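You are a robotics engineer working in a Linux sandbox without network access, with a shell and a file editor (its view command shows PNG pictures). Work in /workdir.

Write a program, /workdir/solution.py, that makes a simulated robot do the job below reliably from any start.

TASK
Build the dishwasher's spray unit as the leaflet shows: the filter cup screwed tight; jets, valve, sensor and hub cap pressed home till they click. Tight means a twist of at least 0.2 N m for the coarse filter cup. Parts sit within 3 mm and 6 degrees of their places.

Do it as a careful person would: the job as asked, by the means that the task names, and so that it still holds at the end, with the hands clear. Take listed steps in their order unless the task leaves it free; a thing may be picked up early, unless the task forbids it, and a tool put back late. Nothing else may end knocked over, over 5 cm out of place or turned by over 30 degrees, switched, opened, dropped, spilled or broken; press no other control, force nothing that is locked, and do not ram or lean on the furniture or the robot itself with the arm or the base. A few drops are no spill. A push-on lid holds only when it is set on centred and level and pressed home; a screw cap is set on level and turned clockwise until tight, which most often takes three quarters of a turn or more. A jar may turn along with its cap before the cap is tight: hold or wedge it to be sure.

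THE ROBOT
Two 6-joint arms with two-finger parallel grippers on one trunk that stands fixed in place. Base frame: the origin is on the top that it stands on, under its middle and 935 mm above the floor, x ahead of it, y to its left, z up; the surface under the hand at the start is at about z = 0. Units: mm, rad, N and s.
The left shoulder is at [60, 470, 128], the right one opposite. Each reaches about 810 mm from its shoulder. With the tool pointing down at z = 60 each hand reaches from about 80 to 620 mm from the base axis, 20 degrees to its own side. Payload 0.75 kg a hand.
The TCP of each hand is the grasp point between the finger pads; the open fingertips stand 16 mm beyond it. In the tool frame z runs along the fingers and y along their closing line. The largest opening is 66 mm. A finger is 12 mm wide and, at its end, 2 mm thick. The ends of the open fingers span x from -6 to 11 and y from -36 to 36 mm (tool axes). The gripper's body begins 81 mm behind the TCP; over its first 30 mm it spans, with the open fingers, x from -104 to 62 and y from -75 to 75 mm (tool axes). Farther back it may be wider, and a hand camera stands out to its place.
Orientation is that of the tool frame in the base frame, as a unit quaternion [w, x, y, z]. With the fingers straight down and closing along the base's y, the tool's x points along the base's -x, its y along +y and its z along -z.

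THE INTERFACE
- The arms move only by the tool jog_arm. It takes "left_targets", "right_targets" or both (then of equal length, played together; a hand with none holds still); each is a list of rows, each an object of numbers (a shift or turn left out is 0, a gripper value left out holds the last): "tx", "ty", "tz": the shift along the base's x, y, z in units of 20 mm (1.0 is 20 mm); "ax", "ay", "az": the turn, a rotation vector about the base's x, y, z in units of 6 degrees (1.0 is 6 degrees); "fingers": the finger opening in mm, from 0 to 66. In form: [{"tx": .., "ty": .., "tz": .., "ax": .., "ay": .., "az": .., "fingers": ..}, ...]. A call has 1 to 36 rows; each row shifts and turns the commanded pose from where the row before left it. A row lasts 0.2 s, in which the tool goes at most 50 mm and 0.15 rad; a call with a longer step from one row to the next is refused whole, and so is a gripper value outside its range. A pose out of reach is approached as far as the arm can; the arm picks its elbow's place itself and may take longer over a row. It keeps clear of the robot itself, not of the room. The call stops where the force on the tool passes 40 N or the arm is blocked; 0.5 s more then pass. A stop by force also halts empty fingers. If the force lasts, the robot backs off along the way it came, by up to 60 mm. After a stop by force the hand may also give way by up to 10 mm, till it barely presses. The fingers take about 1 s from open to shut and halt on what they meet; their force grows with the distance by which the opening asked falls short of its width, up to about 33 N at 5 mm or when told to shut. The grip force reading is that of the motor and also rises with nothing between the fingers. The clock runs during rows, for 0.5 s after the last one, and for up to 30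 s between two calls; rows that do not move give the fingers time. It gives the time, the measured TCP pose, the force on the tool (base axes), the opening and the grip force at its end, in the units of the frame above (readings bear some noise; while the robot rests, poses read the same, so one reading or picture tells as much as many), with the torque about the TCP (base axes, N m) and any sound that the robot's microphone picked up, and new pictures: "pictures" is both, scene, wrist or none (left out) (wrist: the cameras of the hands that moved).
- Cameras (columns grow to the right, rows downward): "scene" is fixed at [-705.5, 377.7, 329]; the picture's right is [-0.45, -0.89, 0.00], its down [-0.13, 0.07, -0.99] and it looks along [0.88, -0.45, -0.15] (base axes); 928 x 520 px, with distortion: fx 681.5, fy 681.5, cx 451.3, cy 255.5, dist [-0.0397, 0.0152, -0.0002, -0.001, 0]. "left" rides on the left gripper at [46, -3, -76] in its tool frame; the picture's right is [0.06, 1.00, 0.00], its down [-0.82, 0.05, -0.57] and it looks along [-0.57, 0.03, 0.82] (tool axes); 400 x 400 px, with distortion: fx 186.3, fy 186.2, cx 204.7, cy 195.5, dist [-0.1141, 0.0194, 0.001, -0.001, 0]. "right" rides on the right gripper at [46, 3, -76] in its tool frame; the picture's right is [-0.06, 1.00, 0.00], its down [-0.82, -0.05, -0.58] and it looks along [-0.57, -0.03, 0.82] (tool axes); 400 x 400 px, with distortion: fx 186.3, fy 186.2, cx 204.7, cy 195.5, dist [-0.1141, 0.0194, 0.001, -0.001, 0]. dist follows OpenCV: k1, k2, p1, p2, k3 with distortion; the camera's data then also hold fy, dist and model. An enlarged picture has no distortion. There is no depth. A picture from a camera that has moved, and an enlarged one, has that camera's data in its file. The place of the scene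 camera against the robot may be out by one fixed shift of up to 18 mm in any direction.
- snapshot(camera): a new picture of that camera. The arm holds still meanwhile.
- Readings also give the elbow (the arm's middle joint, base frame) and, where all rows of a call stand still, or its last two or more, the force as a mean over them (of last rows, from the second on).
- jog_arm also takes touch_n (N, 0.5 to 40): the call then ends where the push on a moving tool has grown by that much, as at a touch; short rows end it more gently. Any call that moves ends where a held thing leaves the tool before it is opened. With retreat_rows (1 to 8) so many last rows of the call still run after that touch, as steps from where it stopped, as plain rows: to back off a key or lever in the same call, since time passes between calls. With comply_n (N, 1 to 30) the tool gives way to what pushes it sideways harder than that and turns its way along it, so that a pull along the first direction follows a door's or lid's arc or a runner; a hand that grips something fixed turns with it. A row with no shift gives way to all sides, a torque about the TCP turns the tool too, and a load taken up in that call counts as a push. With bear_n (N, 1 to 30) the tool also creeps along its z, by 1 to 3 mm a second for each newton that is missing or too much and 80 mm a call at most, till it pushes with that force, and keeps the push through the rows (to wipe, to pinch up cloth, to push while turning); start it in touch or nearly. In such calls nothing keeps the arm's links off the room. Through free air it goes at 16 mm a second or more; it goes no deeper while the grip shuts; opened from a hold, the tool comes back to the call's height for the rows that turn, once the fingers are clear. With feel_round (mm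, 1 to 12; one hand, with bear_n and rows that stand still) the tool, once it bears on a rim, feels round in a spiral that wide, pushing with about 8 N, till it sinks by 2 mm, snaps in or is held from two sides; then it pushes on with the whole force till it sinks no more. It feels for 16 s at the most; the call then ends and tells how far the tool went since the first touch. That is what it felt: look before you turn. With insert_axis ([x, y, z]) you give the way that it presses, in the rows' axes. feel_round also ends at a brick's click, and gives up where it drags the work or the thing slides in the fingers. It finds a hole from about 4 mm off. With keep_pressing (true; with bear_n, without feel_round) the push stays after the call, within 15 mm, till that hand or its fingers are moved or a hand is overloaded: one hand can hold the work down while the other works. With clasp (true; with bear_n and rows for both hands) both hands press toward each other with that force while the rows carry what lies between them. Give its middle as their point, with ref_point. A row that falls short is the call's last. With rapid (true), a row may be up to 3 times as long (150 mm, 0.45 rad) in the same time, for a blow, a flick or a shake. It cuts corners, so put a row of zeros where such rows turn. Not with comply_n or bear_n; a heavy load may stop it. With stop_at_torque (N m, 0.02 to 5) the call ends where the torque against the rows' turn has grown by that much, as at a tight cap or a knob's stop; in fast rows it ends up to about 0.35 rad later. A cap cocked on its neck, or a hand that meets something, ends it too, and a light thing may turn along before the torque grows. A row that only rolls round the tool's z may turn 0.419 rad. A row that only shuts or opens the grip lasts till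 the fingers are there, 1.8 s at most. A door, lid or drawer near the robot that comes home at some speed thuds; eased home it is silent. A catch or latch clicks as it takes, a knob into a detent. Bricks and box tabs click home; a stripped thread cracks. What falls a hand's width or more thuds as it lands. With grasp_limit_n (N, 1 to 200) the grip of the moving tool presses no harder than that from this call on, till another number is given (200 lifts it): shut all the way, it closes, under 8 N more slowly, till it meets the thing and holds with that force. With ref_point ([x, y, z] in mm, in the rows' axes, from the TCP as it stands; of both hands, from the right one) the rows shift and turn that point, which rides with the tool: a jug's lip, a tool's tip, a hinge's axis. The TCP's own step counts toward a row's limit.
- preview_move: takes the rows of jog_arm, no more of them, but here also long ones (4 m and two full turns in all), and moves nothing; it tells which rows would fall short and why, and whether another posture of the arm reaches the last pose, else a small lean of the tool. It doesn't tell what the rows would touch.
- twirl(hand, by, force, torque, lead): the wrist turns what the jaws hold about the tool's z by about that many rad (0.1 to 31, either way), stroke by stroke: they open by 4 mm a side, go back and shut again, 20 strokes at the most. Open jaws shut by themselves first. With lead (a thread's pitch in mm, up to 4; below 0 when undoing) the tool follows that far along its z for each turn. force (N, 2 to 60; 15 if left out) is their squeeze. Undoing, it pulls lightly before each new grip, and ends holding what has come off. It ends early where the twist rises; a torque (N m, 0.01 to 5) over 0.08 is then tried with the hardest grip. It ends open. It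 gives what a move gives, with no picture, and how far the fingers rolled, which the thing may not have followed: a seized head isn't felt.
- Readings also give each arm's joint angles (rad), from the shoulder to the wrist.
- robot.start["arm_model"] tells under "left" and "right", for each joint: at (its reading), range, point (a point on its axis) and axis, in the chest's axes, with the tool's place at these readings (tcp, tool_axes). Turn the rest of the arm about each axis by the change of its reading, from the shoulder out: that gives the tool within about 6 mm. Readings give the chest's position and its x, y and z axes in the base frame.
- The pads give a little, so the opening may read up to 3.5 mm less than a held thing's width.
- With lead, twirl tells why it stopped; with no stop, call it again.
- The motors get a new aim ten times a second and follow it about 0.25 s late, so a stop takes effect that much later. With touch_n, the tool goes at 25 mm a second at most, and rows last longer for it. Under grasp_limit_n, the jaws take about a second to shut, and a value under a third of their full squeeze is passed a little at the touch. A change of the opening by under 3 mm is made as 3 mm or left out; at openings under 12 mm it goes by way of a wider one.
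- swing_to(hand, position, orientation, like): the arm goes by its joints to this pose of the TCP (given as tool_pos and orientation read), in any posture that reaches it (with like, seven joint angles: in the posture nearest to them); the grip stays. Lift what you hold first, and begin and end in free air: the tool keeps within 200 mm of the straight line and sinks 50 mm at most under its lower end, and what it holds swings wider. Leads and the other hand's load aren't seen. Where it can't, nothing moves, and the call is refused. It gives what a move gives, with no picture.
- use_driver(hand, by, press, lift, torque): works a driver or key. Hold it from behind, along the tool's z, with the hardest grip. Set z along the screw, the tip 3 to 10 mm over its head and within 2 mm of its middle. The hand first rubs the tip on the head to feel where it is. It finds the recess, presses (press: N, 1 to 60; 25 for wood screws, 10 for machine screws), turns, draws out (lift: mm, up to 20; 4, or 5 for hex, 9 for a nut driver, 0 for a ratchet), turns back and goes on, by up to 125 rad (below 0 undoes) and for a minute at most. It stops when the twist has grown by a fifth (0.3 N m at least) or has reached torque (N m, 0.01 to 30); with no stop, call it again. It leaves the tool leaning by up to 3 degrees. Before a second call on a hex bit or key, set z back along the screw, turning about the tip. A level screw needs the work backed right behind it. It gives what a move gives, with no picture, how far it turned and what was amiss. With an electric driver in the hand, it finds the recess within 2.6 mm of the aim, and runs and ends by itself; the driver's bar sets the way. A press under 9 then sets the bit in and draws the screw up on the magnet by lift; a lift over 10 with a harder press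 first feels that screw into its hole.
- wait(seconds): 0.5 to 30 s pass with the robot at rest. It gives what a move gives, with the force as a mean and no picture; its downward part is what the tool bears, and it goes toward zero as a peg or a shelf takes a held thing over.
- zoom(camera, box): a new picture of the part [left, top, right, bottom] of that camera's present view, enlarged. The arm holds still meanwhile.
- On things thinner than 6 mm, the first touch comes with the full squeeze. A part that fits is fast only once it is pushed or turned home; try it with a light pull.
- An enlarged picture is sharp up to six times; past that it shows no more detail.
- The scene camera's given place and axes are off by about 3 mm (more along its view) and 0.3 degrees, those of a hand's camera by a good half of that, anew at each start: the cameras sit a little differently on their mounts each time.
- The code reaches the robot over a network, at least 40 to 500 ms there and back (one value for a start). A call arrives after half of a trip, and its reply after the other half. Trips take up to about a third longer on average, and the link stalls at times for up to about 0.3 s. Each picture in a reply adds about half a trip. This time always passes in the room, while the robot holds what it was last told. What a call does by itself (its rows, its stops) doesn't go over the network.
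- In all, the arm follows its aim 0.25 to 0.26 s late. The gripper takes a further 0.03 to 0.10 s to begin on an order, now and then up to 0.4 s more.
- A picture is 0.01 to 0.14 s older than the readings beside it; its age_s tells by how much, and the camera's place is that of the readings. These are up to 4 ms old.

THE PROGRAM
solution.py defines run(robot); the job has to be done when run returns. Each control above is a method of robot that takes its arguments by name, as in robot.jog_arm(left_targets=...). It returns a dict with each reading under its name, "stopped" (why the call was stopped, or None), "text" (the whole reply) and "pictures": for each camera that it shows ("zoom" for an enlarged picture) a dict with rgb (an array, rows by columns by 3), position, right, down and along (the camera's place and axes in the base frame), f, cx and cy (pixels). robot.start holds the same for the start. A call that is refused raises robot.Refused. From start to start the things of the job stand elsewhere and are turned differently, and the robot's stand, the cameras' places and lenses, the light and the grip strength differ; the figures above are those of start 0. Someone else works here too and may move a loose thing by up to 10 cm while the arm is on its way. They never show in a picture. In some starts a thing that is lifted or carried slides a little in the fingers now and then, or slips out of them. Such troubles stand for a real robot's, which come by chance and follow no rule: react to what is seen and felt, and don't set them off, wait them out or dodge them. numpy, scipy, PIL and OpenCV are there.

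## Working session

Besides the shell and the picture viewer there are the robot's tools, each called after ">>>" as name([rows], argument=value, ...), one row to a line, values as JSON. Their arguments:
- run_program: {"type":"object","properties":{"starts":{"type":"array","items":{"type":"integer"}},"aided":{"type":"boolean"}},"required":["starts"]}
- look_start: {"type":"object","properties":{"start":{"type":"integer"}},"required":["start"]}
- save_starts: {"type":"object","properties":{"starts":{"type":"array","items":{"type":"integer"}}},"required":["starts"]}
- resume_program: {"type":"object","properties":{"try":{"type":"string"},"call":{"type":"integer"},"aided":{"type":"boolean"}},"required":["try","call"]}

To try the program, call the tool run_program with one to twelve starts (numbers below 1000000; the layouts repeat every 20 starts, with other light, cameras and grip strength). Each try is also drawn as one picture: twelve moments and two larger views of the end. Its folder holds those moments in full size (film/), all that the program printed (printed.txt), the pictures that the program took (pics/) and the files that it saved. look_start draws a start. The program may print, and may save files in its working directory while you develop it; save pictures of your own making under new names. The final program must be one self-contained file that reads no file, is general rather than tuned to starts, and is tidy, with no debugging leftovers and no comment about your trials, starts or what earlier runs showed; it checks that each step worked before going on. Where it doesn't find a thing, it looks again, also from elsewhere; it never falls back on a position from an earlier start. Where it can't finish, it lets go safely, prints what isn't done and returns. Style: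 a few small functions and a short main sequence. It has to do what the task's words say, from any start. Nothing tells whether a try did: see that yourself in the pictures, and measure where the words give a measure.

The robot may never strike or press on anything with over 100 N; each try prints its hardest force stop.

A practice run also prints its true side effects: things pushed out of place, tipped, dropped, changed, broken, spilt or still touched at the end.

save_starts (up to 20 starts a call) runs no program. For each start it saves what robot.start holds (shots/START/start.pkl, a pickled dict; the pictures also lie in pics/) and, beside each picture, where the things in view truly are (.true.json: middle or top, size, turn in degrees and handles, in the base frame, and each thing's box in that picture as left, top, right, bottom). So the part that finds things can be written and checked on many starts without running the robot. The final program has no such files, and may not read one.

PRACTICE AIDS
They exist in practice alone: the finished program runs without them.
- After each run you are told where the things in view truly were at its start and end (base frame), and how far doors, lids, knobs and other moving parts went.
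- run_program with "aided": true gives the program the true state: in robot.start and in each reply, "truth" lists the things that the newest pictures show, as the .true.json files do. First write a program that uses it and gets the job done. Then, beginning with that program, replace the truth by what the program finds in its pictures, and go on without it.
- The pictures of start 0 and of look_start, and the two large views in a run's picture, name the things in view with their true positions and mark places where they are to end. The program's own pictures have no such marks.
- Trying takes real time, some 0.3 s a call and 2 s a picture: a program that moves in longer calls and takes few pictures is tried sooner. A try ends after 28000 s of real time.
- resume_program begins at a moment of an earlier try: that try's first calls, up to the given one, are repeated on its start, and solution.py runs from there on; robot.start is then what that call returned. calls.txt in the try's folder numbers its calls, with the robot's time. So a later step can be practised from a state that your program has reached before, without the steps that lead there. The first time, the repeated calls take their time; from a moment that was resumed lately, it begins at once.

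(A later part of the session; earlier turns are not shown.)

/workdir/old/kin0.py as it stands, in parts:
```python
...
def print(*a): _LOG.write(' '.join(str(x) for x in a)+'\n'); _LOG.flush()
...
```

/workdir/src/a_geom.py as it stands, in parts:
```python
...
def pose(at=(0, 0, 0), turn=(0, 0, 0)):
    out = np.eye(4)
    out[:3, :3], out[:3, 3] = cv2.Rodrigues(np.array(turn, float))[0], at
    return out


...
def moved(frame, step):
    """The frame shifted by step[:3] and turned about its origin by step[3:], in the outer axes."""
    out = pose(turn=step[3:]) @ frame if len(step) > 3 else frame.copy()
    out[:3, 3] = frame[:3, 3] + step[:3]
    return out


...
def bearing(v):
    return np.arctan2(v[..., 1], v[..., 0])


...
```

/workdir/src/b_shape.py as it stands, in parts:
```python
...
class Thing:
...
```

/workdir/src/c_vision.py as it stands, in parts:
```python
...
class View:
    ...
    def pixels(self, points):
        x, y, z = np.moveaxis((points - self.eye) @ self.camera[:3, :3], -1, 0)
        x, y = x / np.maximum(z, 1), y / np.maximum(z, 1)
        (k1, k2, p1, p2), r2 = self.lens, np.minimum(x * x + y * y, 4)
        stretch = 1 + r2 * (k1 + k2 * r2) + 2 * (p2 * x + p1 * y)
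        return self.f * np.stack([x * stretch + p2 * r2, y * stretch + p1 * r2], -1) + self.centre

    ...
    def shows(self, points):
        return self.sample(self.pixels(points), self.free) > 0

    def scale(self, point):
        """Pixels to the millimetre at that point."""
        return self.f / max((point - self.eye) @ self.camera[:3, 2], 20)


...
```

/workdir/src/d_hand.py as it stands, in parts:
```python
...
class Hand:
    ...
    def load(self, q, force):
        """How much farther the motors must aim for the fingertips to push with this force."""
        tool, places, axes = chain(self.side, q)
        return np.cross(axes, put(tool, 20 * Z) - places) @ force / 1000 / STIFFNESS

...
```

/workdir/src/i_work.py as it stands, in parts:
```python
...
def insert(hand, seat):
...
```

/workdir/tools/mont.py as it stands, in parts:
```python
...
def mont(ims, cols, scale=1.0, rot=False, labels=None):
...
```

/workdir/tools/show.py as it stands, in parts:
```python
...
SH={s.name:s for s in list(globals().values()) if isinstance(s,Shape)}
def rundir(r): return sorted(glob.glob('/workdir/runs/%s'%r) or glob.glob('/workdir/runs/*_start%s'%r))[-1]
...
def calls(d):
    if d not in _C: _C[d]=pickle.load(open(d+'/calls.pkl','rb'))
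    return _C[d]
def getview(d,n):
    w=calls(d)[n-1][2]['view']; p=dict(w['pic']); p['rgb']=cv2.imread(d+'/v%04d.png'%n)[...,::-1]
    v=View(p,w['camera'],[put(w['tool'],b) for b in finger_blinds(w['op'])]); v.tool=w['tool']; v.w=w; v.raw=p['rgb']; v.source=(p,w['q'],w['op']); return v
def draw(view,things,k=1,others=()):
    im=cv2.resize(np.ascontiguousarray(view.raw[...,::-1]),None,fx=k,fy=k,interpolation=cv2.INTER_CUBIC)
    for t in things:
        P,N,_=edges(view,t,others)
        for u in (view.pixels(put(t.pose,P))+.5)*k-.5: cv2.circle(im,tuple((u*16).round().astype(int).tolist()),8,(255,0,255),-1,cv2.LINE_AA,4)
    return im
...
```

```bash
cd /workdir && cat > tmp/j1.py <<'E'
import pickle,numpy as np
np.set_printoptions(precision=2,suppress=True,linewidth=220)
O=pickle.load(open('runs/024_start3/jit.pkl','rb'))
for h in ('left','right'):
    P0=np.mean([r[h+'_tool_pos'] for t,r in O if t=='dither'],0); Q0=np.mean([np.delete(r[h+'_joint angles'],2) for t,r in O if t=='dither'],0); print(h,P0,Q0)
    for tag in dict.fromkeys(t for t,_ in O):
        P=np.array([r[h+'_tool_pos'] for t,r in O if t==tag])-P0; Q=(np.array([np.delete(r[h+'_joint angles'],2) for t,r in O if t==tag])-Q0)*1e3; F=np.array([r[h+'_ft_force'] for t,r in O if t==tag])
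        print('%-10s'%tag,P.mean(0).round(1),P.std(0),Q.mean(0).round(1),Q.std(0).round(1),F.mean(0).round(1),F.std(0).round(1))
for t,r in O[:16]: print(t,r['right_tool_pos'],r['right_ft_force'],r['right_moment'])
E
python3 tmp/j1.py | tr -s ' '
```

```text
left [273.1 94.88 282.48] [1.05 0.32 0.95 0. 1.9 1.05]
fast [ 1.1 -0.5 1.7] [1.05 1.04 2.35] [ 0.7 2.2 -8.9 -5.3 1.7 -7.6] [ 2.8 4. 10.9 1.9 6.6 2.6] [ 3.9 -6. 3.7] [0.8 0.9 0.6]
fast+still [ 0.5 -0.7 0.9] [1.11 0.88 2.4 ] [ 0.7 1.1 -4.7 -1.9 0.1 -5.5] [ 2.8 4.1 10.8 1.5 6.7 2.7] [ 3.2 -6.1 3.5] [0.8 1.4 0.6]
fast+tiny [ 0.4 -0.6 0.5] [1.11 1.05 1.74] [ 0.7 0.4 -3. -1.9 -0.8 -5. ] [2.8 4.1 9. 1.5 4.9 2.4] [ 2.6 -4.8 2.6] [1.5 2.7 2.1]
fast+tiny2 [ 0.4 -0.4 0.3] [1.12 1.09 1.67] [ 0.7 0.2 -1.9 -1.8 -0.8 -4.7] [2.8 3.9 8. 1.5 4. 2.4] [ 2. -3.6 1.8] [1.5 2.9 2.2]
hold10 [ 0.9 -0.4 1. ] [1.19 1.01 1.79] [-0.4 -0.1 -4.2 -1.4 -1.5 -6.3] [ 2.8 3.5 10. 1.8 5.2 3.9] [ 3. -4.8 2.7] [1.2 1.9 1.1]
slow [-0.8 -1.6 1.3] [0.5 0.57 1.2 ] [ 5. 1.3 -7.2 -2.5 0.1 -5.8] [1.7 3.7 4.4 0.7 3.8 2.7] [ 2.8 -5.2 3.1] [1. 1.9 1.2]
tiny10 [ 0.6 -0.2 -0.1] [0.98 0.67 0.93] [-0. -0. -0.1 -1.2 -2.5 -4.7] [2.6 1.5 4. 1.6 3.3 2.2] [ 2. -3.3 1.5] [1.5 2.5 2.3]
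dither [0. 0. 0.] [0.61 0.82 1.26] [-0. -0. 0. 0. 0. -0.] [1. 2.8 5.9 2. 4. 1.3] [ 0.6 -1.3 -0.2] [1.8 3.2 2.4]
right [ 326.35 -132.13 260.15] [0.9 0.28 1.08 0. 1.8 0.89]
fast [1. 0. 5.] [0.9 1.15 1.49] [-0.4 -5.2 -9.5 -3.8 -0.8 -5.8] [2.4 4.4 7.8 2.1 5. 3.5] [0.8 0.7 1.8] [1.2 1. 0.8]
fast+still [0.3 0.1 4.4] [0.86 1.13 1.39] [-0.5 -4.7 -8.1 -0.5 0.6 -5.6] [2.4 4.4 7.2 2.1 4.2 3.7] [0.3 0.2 1.2] [0.8 1.4 1. ]
fast+tiny [ 0.1 -0.1 3.9] [0.86 1.16 1.13] [-0.5 -4.3 -6.8 -0.5 1.6 -5.2] [2.4 4. 6.3 2.1 3.4 3.5] [-0.2 -0.4 0.6] [1.3 1.8 1.7]
fast+tiny2 [-0.1 -0.4 3.2] [0.81 1.07 1.29] [-0.4 -3.4 -5.3 -0.3 3. -4.5] [2.4 3.1 5.1 2. 3. 3.4] [-0.3 -0.5 0.2] [1.9 2.6 1.8]
hold10 [-0.1 -0.4 4.6] [1.03 1.33 1.72] [ 0.5 -7.6 -3.7 -1.9 -0.7 -4.5] [3. 2.7 7.3 3.2 5.5 3.7] [0.4 0.1 1.5] [1. 1. 0.9]
slow [-1.7 0.7 5.1] [0.55 0.47 1.11] [ 4.9 -8.2 -4.5 -1.3 0.2 -6.5] [1.8 2.9 4. 2.3 3.7 1.1] [-0.2 -0.1 1. ] [1. 1.5 1.4]
tiny10 [-0.3 -0.9 3.3] [0.98 0.87 0.75] [ 0.3 -6.6 -1.1 -2.5 0.8 -4.6] [2.2 2.6 5.9 2. 2.4 1.9] [-1. -1.4 -0.2] [1.9 2.1 2.2]
dither [0. 0. 0.] [1.19 1.02 1.16] [ 0. 0. -0. -0. -0. -0.] [2.4 4.2 5.6 2. 3.2 1.2] [0.4 0.5 0.3] [1.8 2.5 1.7]
fast [326.5, -133.5, 266.2] [-0.8, -0.4, 1.6] [0.02, -0.09, 0.09]
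fast+still [326.1, -133.5, 265.5] [-0.9, -1.8, -0.4] [0.04, -0.08, 0.04]
fast+tiny [326.1, -133.7, 264.4] [-2.0, -3.4, -2.3] [0.03, -0.07, 0.02]
fast+tiny2 [326.2, -133.4, 263.2] [-3.1, -4.6, -3.1] [0.03, -0.06, 0.03]
hold10 [325.4, -130.9, 263.9] [-0.2, -0.9, 1.2] [0.06, -0.08, 0.05]
slow [324.9, -131.1, 265.5] [-0.8, -0.7, -0.2] [0.01, -0.05, 0.02]
tiny10 [325.1, -133.0, 263.0] [-2.7, -4.1, -1.8] [-0.01, -0.02, 0.03]
dither [325.7, -131.6, 259.1] [-1.6, -2.4, -1.7] [0.09, -0.04, -0.03]
fast [328.1, -132.8, 264.1] [2.3, 2.2, 3.4] [0.04, -0.04, 0.04]
fast+still [327.4, -132.7, 263.2] [0.7, 1.9, 2.4] [0.03, -0.05, 0.05]
fast+tiny [327.2, -133.0, 263.1] [-0.2, -0.2, 0.6] [0.02, -0.05, 0.07]
fast+tiny2 [327.1, -133.0, 262.3] [1.8, 2.8, 3.0] [-0.08, 0.02, 0.06]
hold10 [327.4, -134.4, 262.3] [2.1, 2.0, 2.8] [-0.04, -0.03, 0.03]
slow [324.5, -131.5, 265.5] [-0.5, -0.7, 0.0] [0.06, -0.06, 0.07]
tiny10 [325.5, -134.2, 262.9] [-3.3, -3.8, -2.9] [0.06, -0.03, 0.01]
dither [322.9, -133.0, 260.9] [-1.9, -2.2, -1.8] [-0.07, 0.04, -0.05]
```

```bash
cd /workdir && python3 tools/show.py k=0.8 '022*:' 124 156 160 179 181 189-193 217 235 249 576 583 585-587 600-604 650
```

```text
(no output)
```

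View /workdir/tmp/a.png

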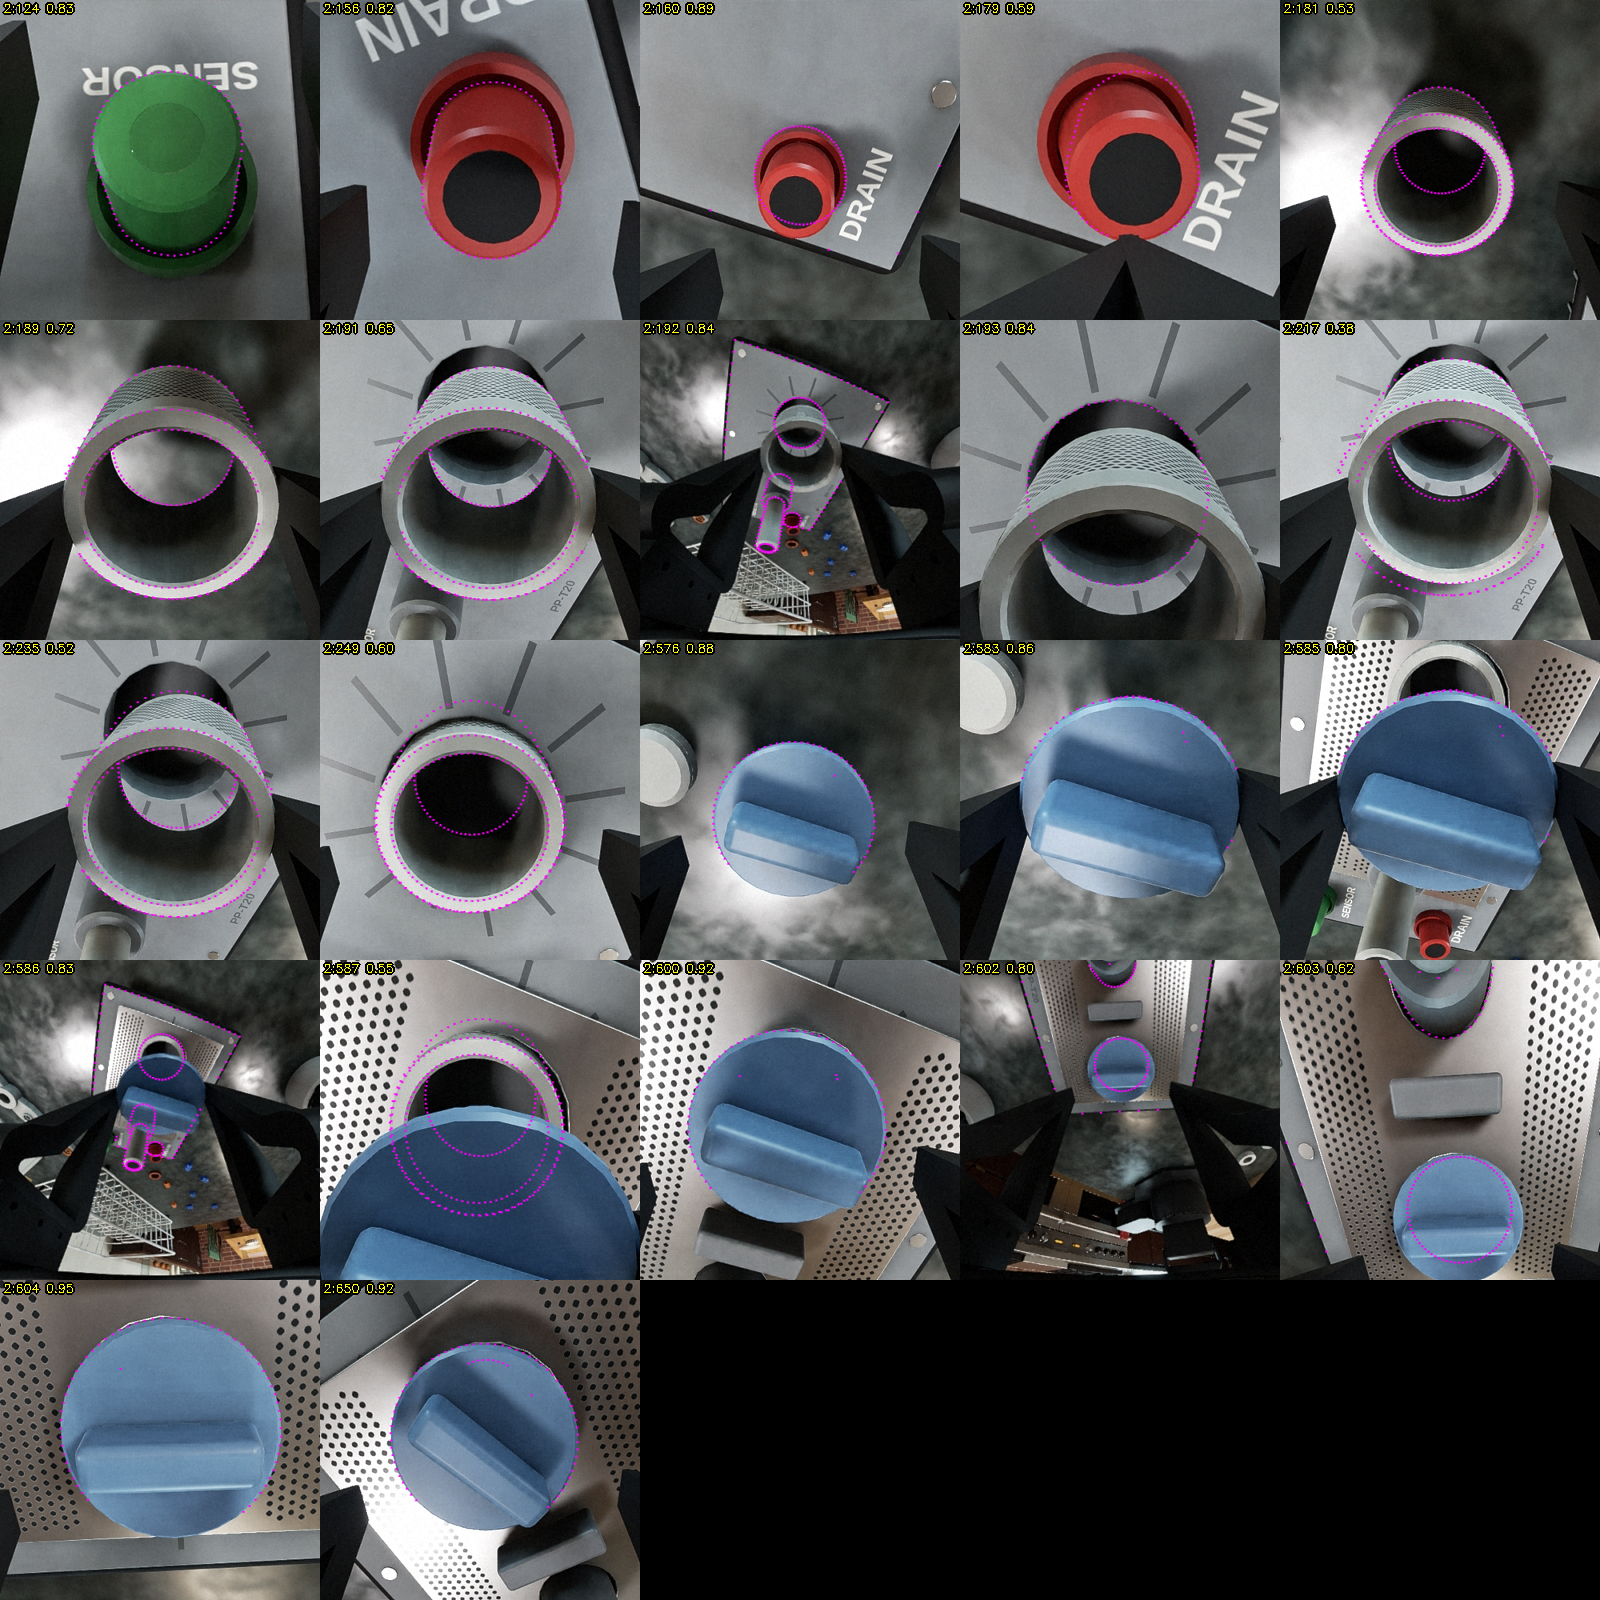

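```bash
cd /workdir && cat > tmp/g8.py <<'E'
import sys; sys.path.insert(0,'/workdir/tools')
from show import *
d=rundir('022*');C=calls(d)
for n in range(164,179):
    r=C[n-1][2]
    if 'right_tool_pos' in r: print(n,r['right_tool_pos'],np.delete(r['right_joint angles'],2).tolist(),r['right_ft_force'],r['right_moment'],r['right_opening'])
print(C[159][2]['view']['tool'])
v=getview(d,179); f=v.w['fits'][0]; print(f[1][:3,3],f[4][:3,3])
sump=[Thing(SH[a],b) for a,b in f[7] if a=='sump'][0]
F=fit(v,sump,(3,3,1,.002,.002,.002),6,[Thing(VALVE,f[1])]); print(F.score,F.count,gap(sump.pose,F.pose))
F=fit(v,Thing(VALVE,f[1]),(3,3,1,.002,.002,.002),8); print(F.score,F.count,gap(f[1],F.pose))
for n in (106,137,152,159,192,201): f=C[n-1][2]['view']['fits'][0]; print(n,f[1][:3,3],f[4][:3,3],bearing(f[4][:,0])/DEG)
E
python3 tmp/g8.py | tr -s ' '
```

```text
164 [293.1, -15.3, 97.0] [1.112, 0.557, 1.197, -0.04, 1.354, -0.113] [1.0, 2.2, -0.9] [0.08, 0.02, -0.04] 0.0
165 [292.5, -17.3, 96.3] [1.112, 0.557, 1.201, -0.04, 1.361, -0.115] [-0.2, 0.1, -0.6] [-0.02, 0.0, 0.02] 0.0
166 [291.9, -17.7, 89.3] [1.112, 0.557, 1.225, -0.04, 1.332, -0.115] [-0.1, 0.0, 0.5] [-0.1, -0.03, 0.01] 0.0
167 [292.1, -17.2, 89.3] [1.112, 0.557, 1.225, -0.04, 1.328, -0.115] [2.3, 4.3, 4.2] [-0.09, 0.09, 0.03] 0.0
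168 [292.0, -17.2, 89.3] [1.112, 0.555, 1.227, -0.04, 1.326, -0.115] [0.9, 0.3, 2.5] [0.08, 0.01, 0.0] 0.0
169 [291.9, -17.3, 89.3] [1.114, 0.555, 1.227, -0.04, 1.326, -0.115] [1.8, 4.5, 8.2] [-0.07, 0.07, 0.01] 0.0
170 [291.9, -17.3, 89.2] [1.114, 0.553, 1.229, -0.04, 1.325, -0.115] [1.0, 2.9, 11.3] [-0.14, 0.01, -0.03] 0.0
171 [291.8, -17.3, 89.2] [1.114, 0.552, 1.232, -0.04, 1.321, -0.115] [3.7, 5.1, 14.5] [-0.05, 0.08, 0.03] 0.0
172 [291.7, -17.3, 89.1] [1.114, 0.557, 1.225, -0.04, 1.33, -0.115] [-1.4, 0.0, 14.3] [0.12, -0.02, -0.03] 0.0
173 [291.5, -17.4, 89.0] [1.114, 0.553, 1.232, -0.04, 1.323, -0.115] [1.7, 3.9, 18.0] [-0.04, 0.09, -0.01] 0.0
174 [288.5, -16.5, 86.9] [1.117, 0.555, 1.234, -0.035, 1.321, -0.115] [-1.0, 0.6, 18.7] [0.16, 0.02, 0.01] 0.0
175 [288.5, -16.5, 86.8] [1.117, 0.555, 1.234, -0.035, 1.321, -0.115] [0.7, 2.3, 21.4] [0.0, 0.13, -0.04] 0.0
176 [288.4, -16.5, 86.5] [1.119, 0.552, 1.243, -0.035, 1.311, -0.113] [0.2, 1.7, 22.7] [0.15, 0.06, 0.04] 0.0
177 [288.3, -17.1, 86.9] [1.119, 0.552, 1.241, -0.038, 1.316, -0.113] [-1.5, -3.4, -2.6] [0.09, 0.04, -0.08] 0.0
178 [290.2, -15.3, 118.2] [1.117, 0.536, 1.161, -0.04, 1.407, -0.117] [0.2, 1.2, -0.3] [-0.09, 0.01, 0.06] 0.0
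[[ -0.38 -0.92 0.01 294. ]
 [ -0.92 0.38 0. -15.21]
 [ -0. -0. -1. 126.51]
 [ 0. 0. 0. 1. ]]
[298.43 -21.2 45.2 ] [294.5 -20.74 47.48]
0.8019874862011194 58 [-0.42 0.22 0.38 0. -0. 0. ]
0.43102108872384454 72 [-3.52 0.8 0.53 0. 0. 0. ]
106 [278.16 -92.01 0. ] [277.87 -91.68 -0.48] -135.51625093054002
137 [278.07 -91.75 0. ] [277.69 -90.97 0.06] -135.31379421822092
152 [277.72 -91.04 0. ] [277.3 -90.85 0.16] -135.26881092294477
159 [277.35 -90.98 0. ] [277.97 -91.73 0.57] -135.552887616826
192 [277.95 -91.72 0. ] [277.65 -91.66 -0.34] -135.41287817459227
201 [277.71 -91.58 0. ] [277.94 -91.56 -0.24] -135.41751904768654
```

```bash
cd /workdir && cat > tmp/g9.py <<'E'
import sys; sys.path.insert(0,'/workdir/tools')
from show import *
d=rundir('022*');C=calls(d); ims=[]
for n in (124,156,160,179,192,585,666,675,776,832,888):
    v=getview(d,n); f=v.w['fits'][0]
    S=f[4] if f[0]=='sump' else [b for a,b in f[7] if a=='sump'][0]
    for sh,port in ((VALVE,VALVE_PORT),(SENSOR,SENSOR_PORT)):
        P=S@pose((*port,45.2))
        if not v.shows(put(P,[[0,0,20]]))[0]: continue
        F=max(fit(v,Thing(sh,moved(P,np.r_[0,0,0,a,b,0])),(.4,.4,.4,.1,.1,.001),0,[Thing(SUMP,S)]) for a in (-.1,0,.1) for b in (-.1,0,.1)); g=gap(P,F.pose); print(n,sh.name,round(F.score,2),F.count,g[:3],g[3:5]/DEG)
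        s=int(45*v.scale(P[:3,3])); ims.append(cv2.resize(cv2.getRectSubPix(draw(v,[Thing(sh,P)]),(s,s),tuple(map(float,v.pixels(put(P,12*Z))))),(200,200)))
cv2.imwrite('tmp/a.png',mont(ims,7))
E
python3 tmp/g9.py | tr -s ' '; ls runs/022_start2/film | head -20; tail -3 runs/022_start2/printed.txt | cut -c1-600
```

```text
124 sensor 0.83 59 [ 0.45 0.15 -0.04] [0.4 0.52]
156 valve 0.8 79 [ 0.58 -0.51 0.48] [2.63 1.23]
160 valve 0.89 64 [0.1 0.22 0.23] [-1.62 2.1 ]
179 valve 0.85 54 [0.05 0.07 0.33] [-3.15 -8.99]
192 valve 0.87 11 [-0.09 0.12 0.09] [-10.52 -1.05]
585 valve 0.71 22 [-0.37 0.21 -0.03] [-10.12 -6.99]
666 valve 0.79 14 [0.2 0.1 0.04] [-1.73 -7.05]
675 valve 0.73 18 [0.22 0.1 0.03] [-2.92 -6.88]
776 valve 0.91 32 [0.18 0.02 0.03] [-1.57 -5.87]
776 sensor 0.64 14 [-0.01 -0.02 0. ] [-2.94 6.44]
832 valve 0.88 32 [ 0.22 -0.06 -0.02] [-2.23 -6.1 ]
832 sensor 0.66 11 [-0.01 -0.02 0.01] [-3.36 6.28]
888 valve 0.85 32 [0.17 0.11 0.08] [-1.43 -5.91]
888 sensor 0.61 17 [0.08 0.04 0.01] [ 0.24 -0.97]
00_0s.png
01_37s.png
02_97s.png
03_176s.png
04_263s.png
05_406s.png
06_560s.png
07_856s.png
08_1009s.png
09_1179s.png
10_1453s.png
11_1625s.png
Not done: bearing ring, spray arm, thrust ring, hub cap, wash jet, wash jet, wash jet, wash jet, wash jet, wash jet, drive jet, drive jet
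```

View /workdir/tmp/a.png

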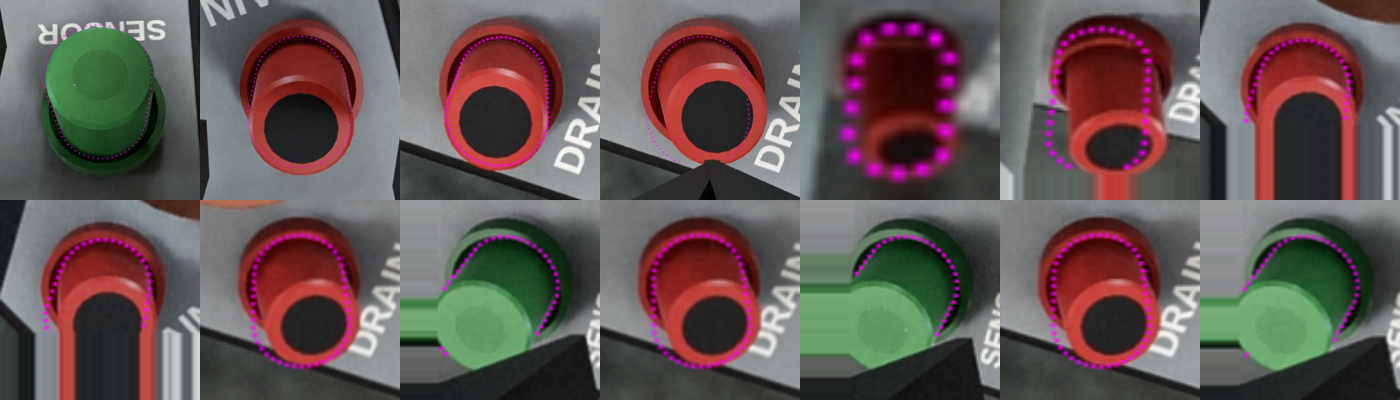

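```bash
cd /workdir && cat src/f_find.py; cat build.sh tools/ed.py; cat tools/fake.py | head -70
```

```text
# ---------------------------------------------------------------- finding the things

CELL = 2.5
COUNTER = grid(steps(-20, 730, CELL), steps(-720, 560, CELL), [0]).reshape(len(steps(-20, 730, CELL)), -1, 3)


def patch(size):
    return cv2.getStructuringElement(cv2.MORPH_ELLIPSE, (int(size / CELL) | 1,) * 2)


def top_view(views, known, height, tint):
    """A map of how much of the tint there is at that height: the median of the views that show each place."""
    layers, places = [], COUNTER + height * Z
    bodies = [put(thing.pose, solid.corners()) for thing in known for solid in thing.shape.solids]
    for view in views:
        near = norm(places - view.eye, axis=-1) < 1.8 * view.eye[2]
        pixels = np.full(near.shape + (2,), -1.0)
        pixels[near] = view.pixels(places[near])
        likeness = view.rgb @ tint - 2 * abs(view.rgb @ np.cross(tint, unit(np.ones(3))))
        likeness = np.float32(likeness if tint in (LIGHT, DARK) else np.maximum(likeness, 0))
        layers.append(np.where(view.sample(pixels, cv2.erode(view.free_of(bodies), None)), view.sample(pixels, likeness), np.inf))
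    layers = np.sort(layers, 0)
    shown = np.isfinite(layers).sum(0)
    median = np.take_along_axis(layers, np.maximum(shown[None] - 1, 0) // 2, 0)[0]
    return np.where(shown, median, np.median(median[shown > 0]))


def spots(bench, views, mark, floor, number):
    """The places that look most like the mark, each with its strength."""
    middle, inner, outer, tint = mark
    radii = np.hypot(*np.meshgrid(*[np.arange(-16, 17) * CELL] * 2))
    inside = (radii >= inner) & (radii <= outer)
    around = [radii < inner - 2] * (inner > 0) + [(radii > outer + 1) & (radii < outer + 8)]
    likeness = top_view(views, bench.things, floor + middle[2], tint)
    strength = np.min([cv2.filter2D(likeness, -1, inside / inside.sum() - rest / rest.sum()) for rest in around], 0)
    peaks = (strength == cv2.dilate(strength, patch(22))) & (strength > 3)
    peaks[peaks] = cKDTree(bench.clutter).query(COUNTER[peaks] + 25 * Z)[0] > 8
    return sorted(zip(strength[peaks], COUNTER[peaks] + floor * Z), key=lambda spot: -spot[0])[:number]


def resting_poses(shape, place):
    """The ways, unlike in their outline, in which a round part may rest on that place."""
    headings = () if not shape.lies else turns(6) / 2 if shape.disc else turns(20)
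    return [shape.resting(place, 0)] + [shape.resting(place, heading, shape.lies) for heading in headings]


def guesses(bench, views, shape, floor=0, slack=7):
    """Where the shape's marks suggest it: for each such place its strength and the poses it may have there."""
    if len(shape.marks) == 1:
        return [(strength, resting_poses(shape, place))
                for strength, place in spots(bench, views, shape.marks[0], floor, KIT.count(shape) + 2)]
    marks = [(np.multiply(mark[0], (1, 1, 0)), spots(bench, views, mark, floor, 25)) for mark in shape.marks]
    pairs = [(np.sqrt(s * t), [pose(a, (bearing(b - a) - bearing(second - first)) * Z) @ pose(-first)])
             for (first, ones), (second, others) in combinations(marks, 2)
             for s, a in ones for t, b in others if abs(norm(b - a) - norm(second - first)) < slack]
    return sorted(pairs, key=lambda pair: -pair[0])[:4]


def sliding(thing, shift, turn, play=1.0):
    """The doubt of a resting thing's pose: it may have slid and turned; the rest is the camera's own play."""
    is_round = thing.shape.spins > 2 and abs(thing.axis[2]) > 0.9
    return shift, shift, 1.5 * play, 0.005 * play, 0.005 * play, 0 if is_round else turn


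def best_fit(views, known, shape, poses):
    """The pose, out of these, that the three views with the best sight of the place bear out best."""
    first = Thing(shape, poses[0])
    views = sorted(views, key=lambda view: -unhidden(view, first.points, known).mean() ** 2 / norm(first.middle - view.eye))[:3]

    def refit(view, frame, search):
        return fit(view, Thing(shape, frame), sliding(Thing(shape, frame), search, 0.2, 0.2), search, known)

    starts = sorted((refit(view, frame, 0.3 * shape.width + 2) for view in views[:2] for frame in poses), reverse=True)
    rounds = [[refit(view, start.pose, 4) for view in views] for start in starts[:5]]
    return max(Fit(np.mean([found.score for found in fits]), max(fits).pose) for fits in rounds)


def find_parts(bench, views, shapes, floor=0):
    """Adds those of the missing parts of these shapes that the views show resting at that height."""
    for shape in dict.fromkeys(shapes):
        guessed = guesses(bench, views, shape, floor) if bench.lacks(shape) else []
        fits = [(strength, best_fit(views, bench.things, shape, poses))
                for strength, poses in guessed if strength > 0.3 * guessed[0][0]]
        for strength, found in sorted(fits, key=lambda entry: -entry[0] * entry[1].score ** 4):
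            part = Thing(shape, found.pose, floor)
            is_new = clearance(part.middle[None], bench.things)[0] > 3
            log('.cand', shape.name, float(strength), found.score, part.middle, is_new)
            if found.score > 0.42 and is_new and bench.lacks(shape):
                bench.loose.append(part)


def sight_sump(view, guess):
    rough = fit(view, Thing(SUMP, guess), (10, 10, 10, 0.05, 0.05, 0.1), 25)
    return fit(view, Thing(SUMP, rough.pose), (20, 20, 20, 0.1, 0.1, 0.1))


def find_sump(bench, views):
    """The sump's rough pose, from views that need not agree with each other."""
    fits = [sight_sump(view, poses[0]) for view in views for _, poses in guesses(bench, [view], SUMP, slack=12)]
    best = max(fits, key=lambda found: found.count * found.score ** 4, default=Fit())
    if best.score < 0.5:
        raise Trouble('the sump is not to be seen')
    return Thing(SUMP, best.pose).rested()


def find_clutter(views, known):
    """Points on the large light things about: a wire basket, and boards that lie or lean back."""
    light = top_view(views, known, 10, LIGHT)
    light *= (clearance(COUNTER, known) > 12) / np.median(light)
    filled = cv2.morphologyEx(np.uint8(light > 1.7), cv2.MORPH_CLOSE, patch(40))
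    cv2.drawContours(filled, cv2.findContours(filled, cv2.RETR_EXTERNAL, cv2.CHAIN_APPROX_SIMPLE)[0], -1, 1, cv2.FILLED)
    large = filled & cv2.dilate(cv2.erode(filled, patch(140)), patch(200))
    solid = cv2.morphologyEx(np.uint8(light > 1.5), cv2.MORPH_OPEN, patch(25))
    basket = large & (cv2.blur(large * (solid - 0.33), (81, 81)) < 0)
    heights = np.where(basket, 125, np.maximum(30 * large, 1.6 * CELL * cv2.distanceTransform(large, cv2.DIST_L2, 3)))
    return np.vstack([COUNTER[::4, ::4][heights[::4, ::4] >= z] + z * Z for z in range(25, 270, 16)])
# build.sh [checkpoint.pkl]
cd /workdir; (cat src/[a-w]_*.py; [ -n "$1" ] && echo "RESUME='$(realpath $1)'"; cat src/z_dev.py) > solution.py; python3 -m py_compile solution.py
def sub(p,*pairs):
    p='/workdir/src/'+p; s=open(p).read()
    for a,b in pairs:
        assert a in s,(p,a); s=s.replace(a,b)
    open(p,'w').write(s)
def between(p,a,b,new):
    p='/workdir/src/'+p; s=open(p).read(); i=s.index(a); j=s.index(b,i) if b else len(s); open(p,'w').write(s[:i]+new+s[j:])
"""kinematic stand-in for the robot, to catch slips in the code"""
import sys; sys.path.insert(0,'/workdir'); import os; os.chdir('/workdir/tmp')
import solution as s, numpy as np, pickle, json
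class Fake:
    Refused=ValueError
    def __init__(f,n):
        f.start=pickle.load(open(f'/workdir/shots/{n}/start.pkl','rb')); f.start['truth']=json.load(open(f'/workdir/shots/{n}/pics/000_scene.true.json'))['things']; f.r=dict(f.start)
        f.T={h:s.chain(k,np.delete(f.r[h+'_joint angles'],2))[0] for h,k in s.SIDES.items()}
        f.M={h:np.linalg.inv(f.T[h])@s.camera_reading(f.start['pictures'][h]) for h in f.T}
    def reply(f,dt,**k):
        for h,sd in s.SIDES.items():
            q=s.joints_for(sd,f.T[h]); q=q+s.DROOP*s.weight_torques(sd,q); f.r[h+'_joint angles']=np.insert(q,2,0); f.r[h+'_tool_pos']=s.chain(sd,q)[0][:3,3]
        f.r['clock']+=dt; return dict(f.r,stopped=None,text='clock',**k)
    def jog_arm(f,**kw):
        for h in f.T:
            for r in kw.get(h+'_targets',[]):
                g=np.array([r[k] for k in s.ROW_KEYS])*s.ROW_UNITS; assert s.norm(g[:3])<50 and s.norm(g[3:])<.15 and len(kw[h+'_targets'])<37
                f.T[h]=s.moved(f.T[h],np.array([r[k] for k in s.ROW_KEYS])*s.ROW_UNITS); n=len(kw[h+'_targets'])
                if 'fingers' in r: f.r[h+'_opening']=r['fingers']
        return f.reply(n*.2+.7)
    def swing_to(f,hand,like,**k): f.T[hand]=s.chain(s.SIDES[hand],np.delete(like,2))[0]; return f.reply(1)
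    def snapshot(f,camera,box=None):
        C=f.T[camera]@f.M[camera]; p=dict(f.start['pictures'][camera],position=C[:3,3],right=C[:3,0],down=C[:3,1],along=C[:3,2]); return f.reply(.3,pictures={camera:p,'zoom':p})
    zoom=snapshot
if __name__=='__main__':
    s.STICTION*=0; s.GRIND*=0; s.run(Fake(int(sys.argv[1])))
```

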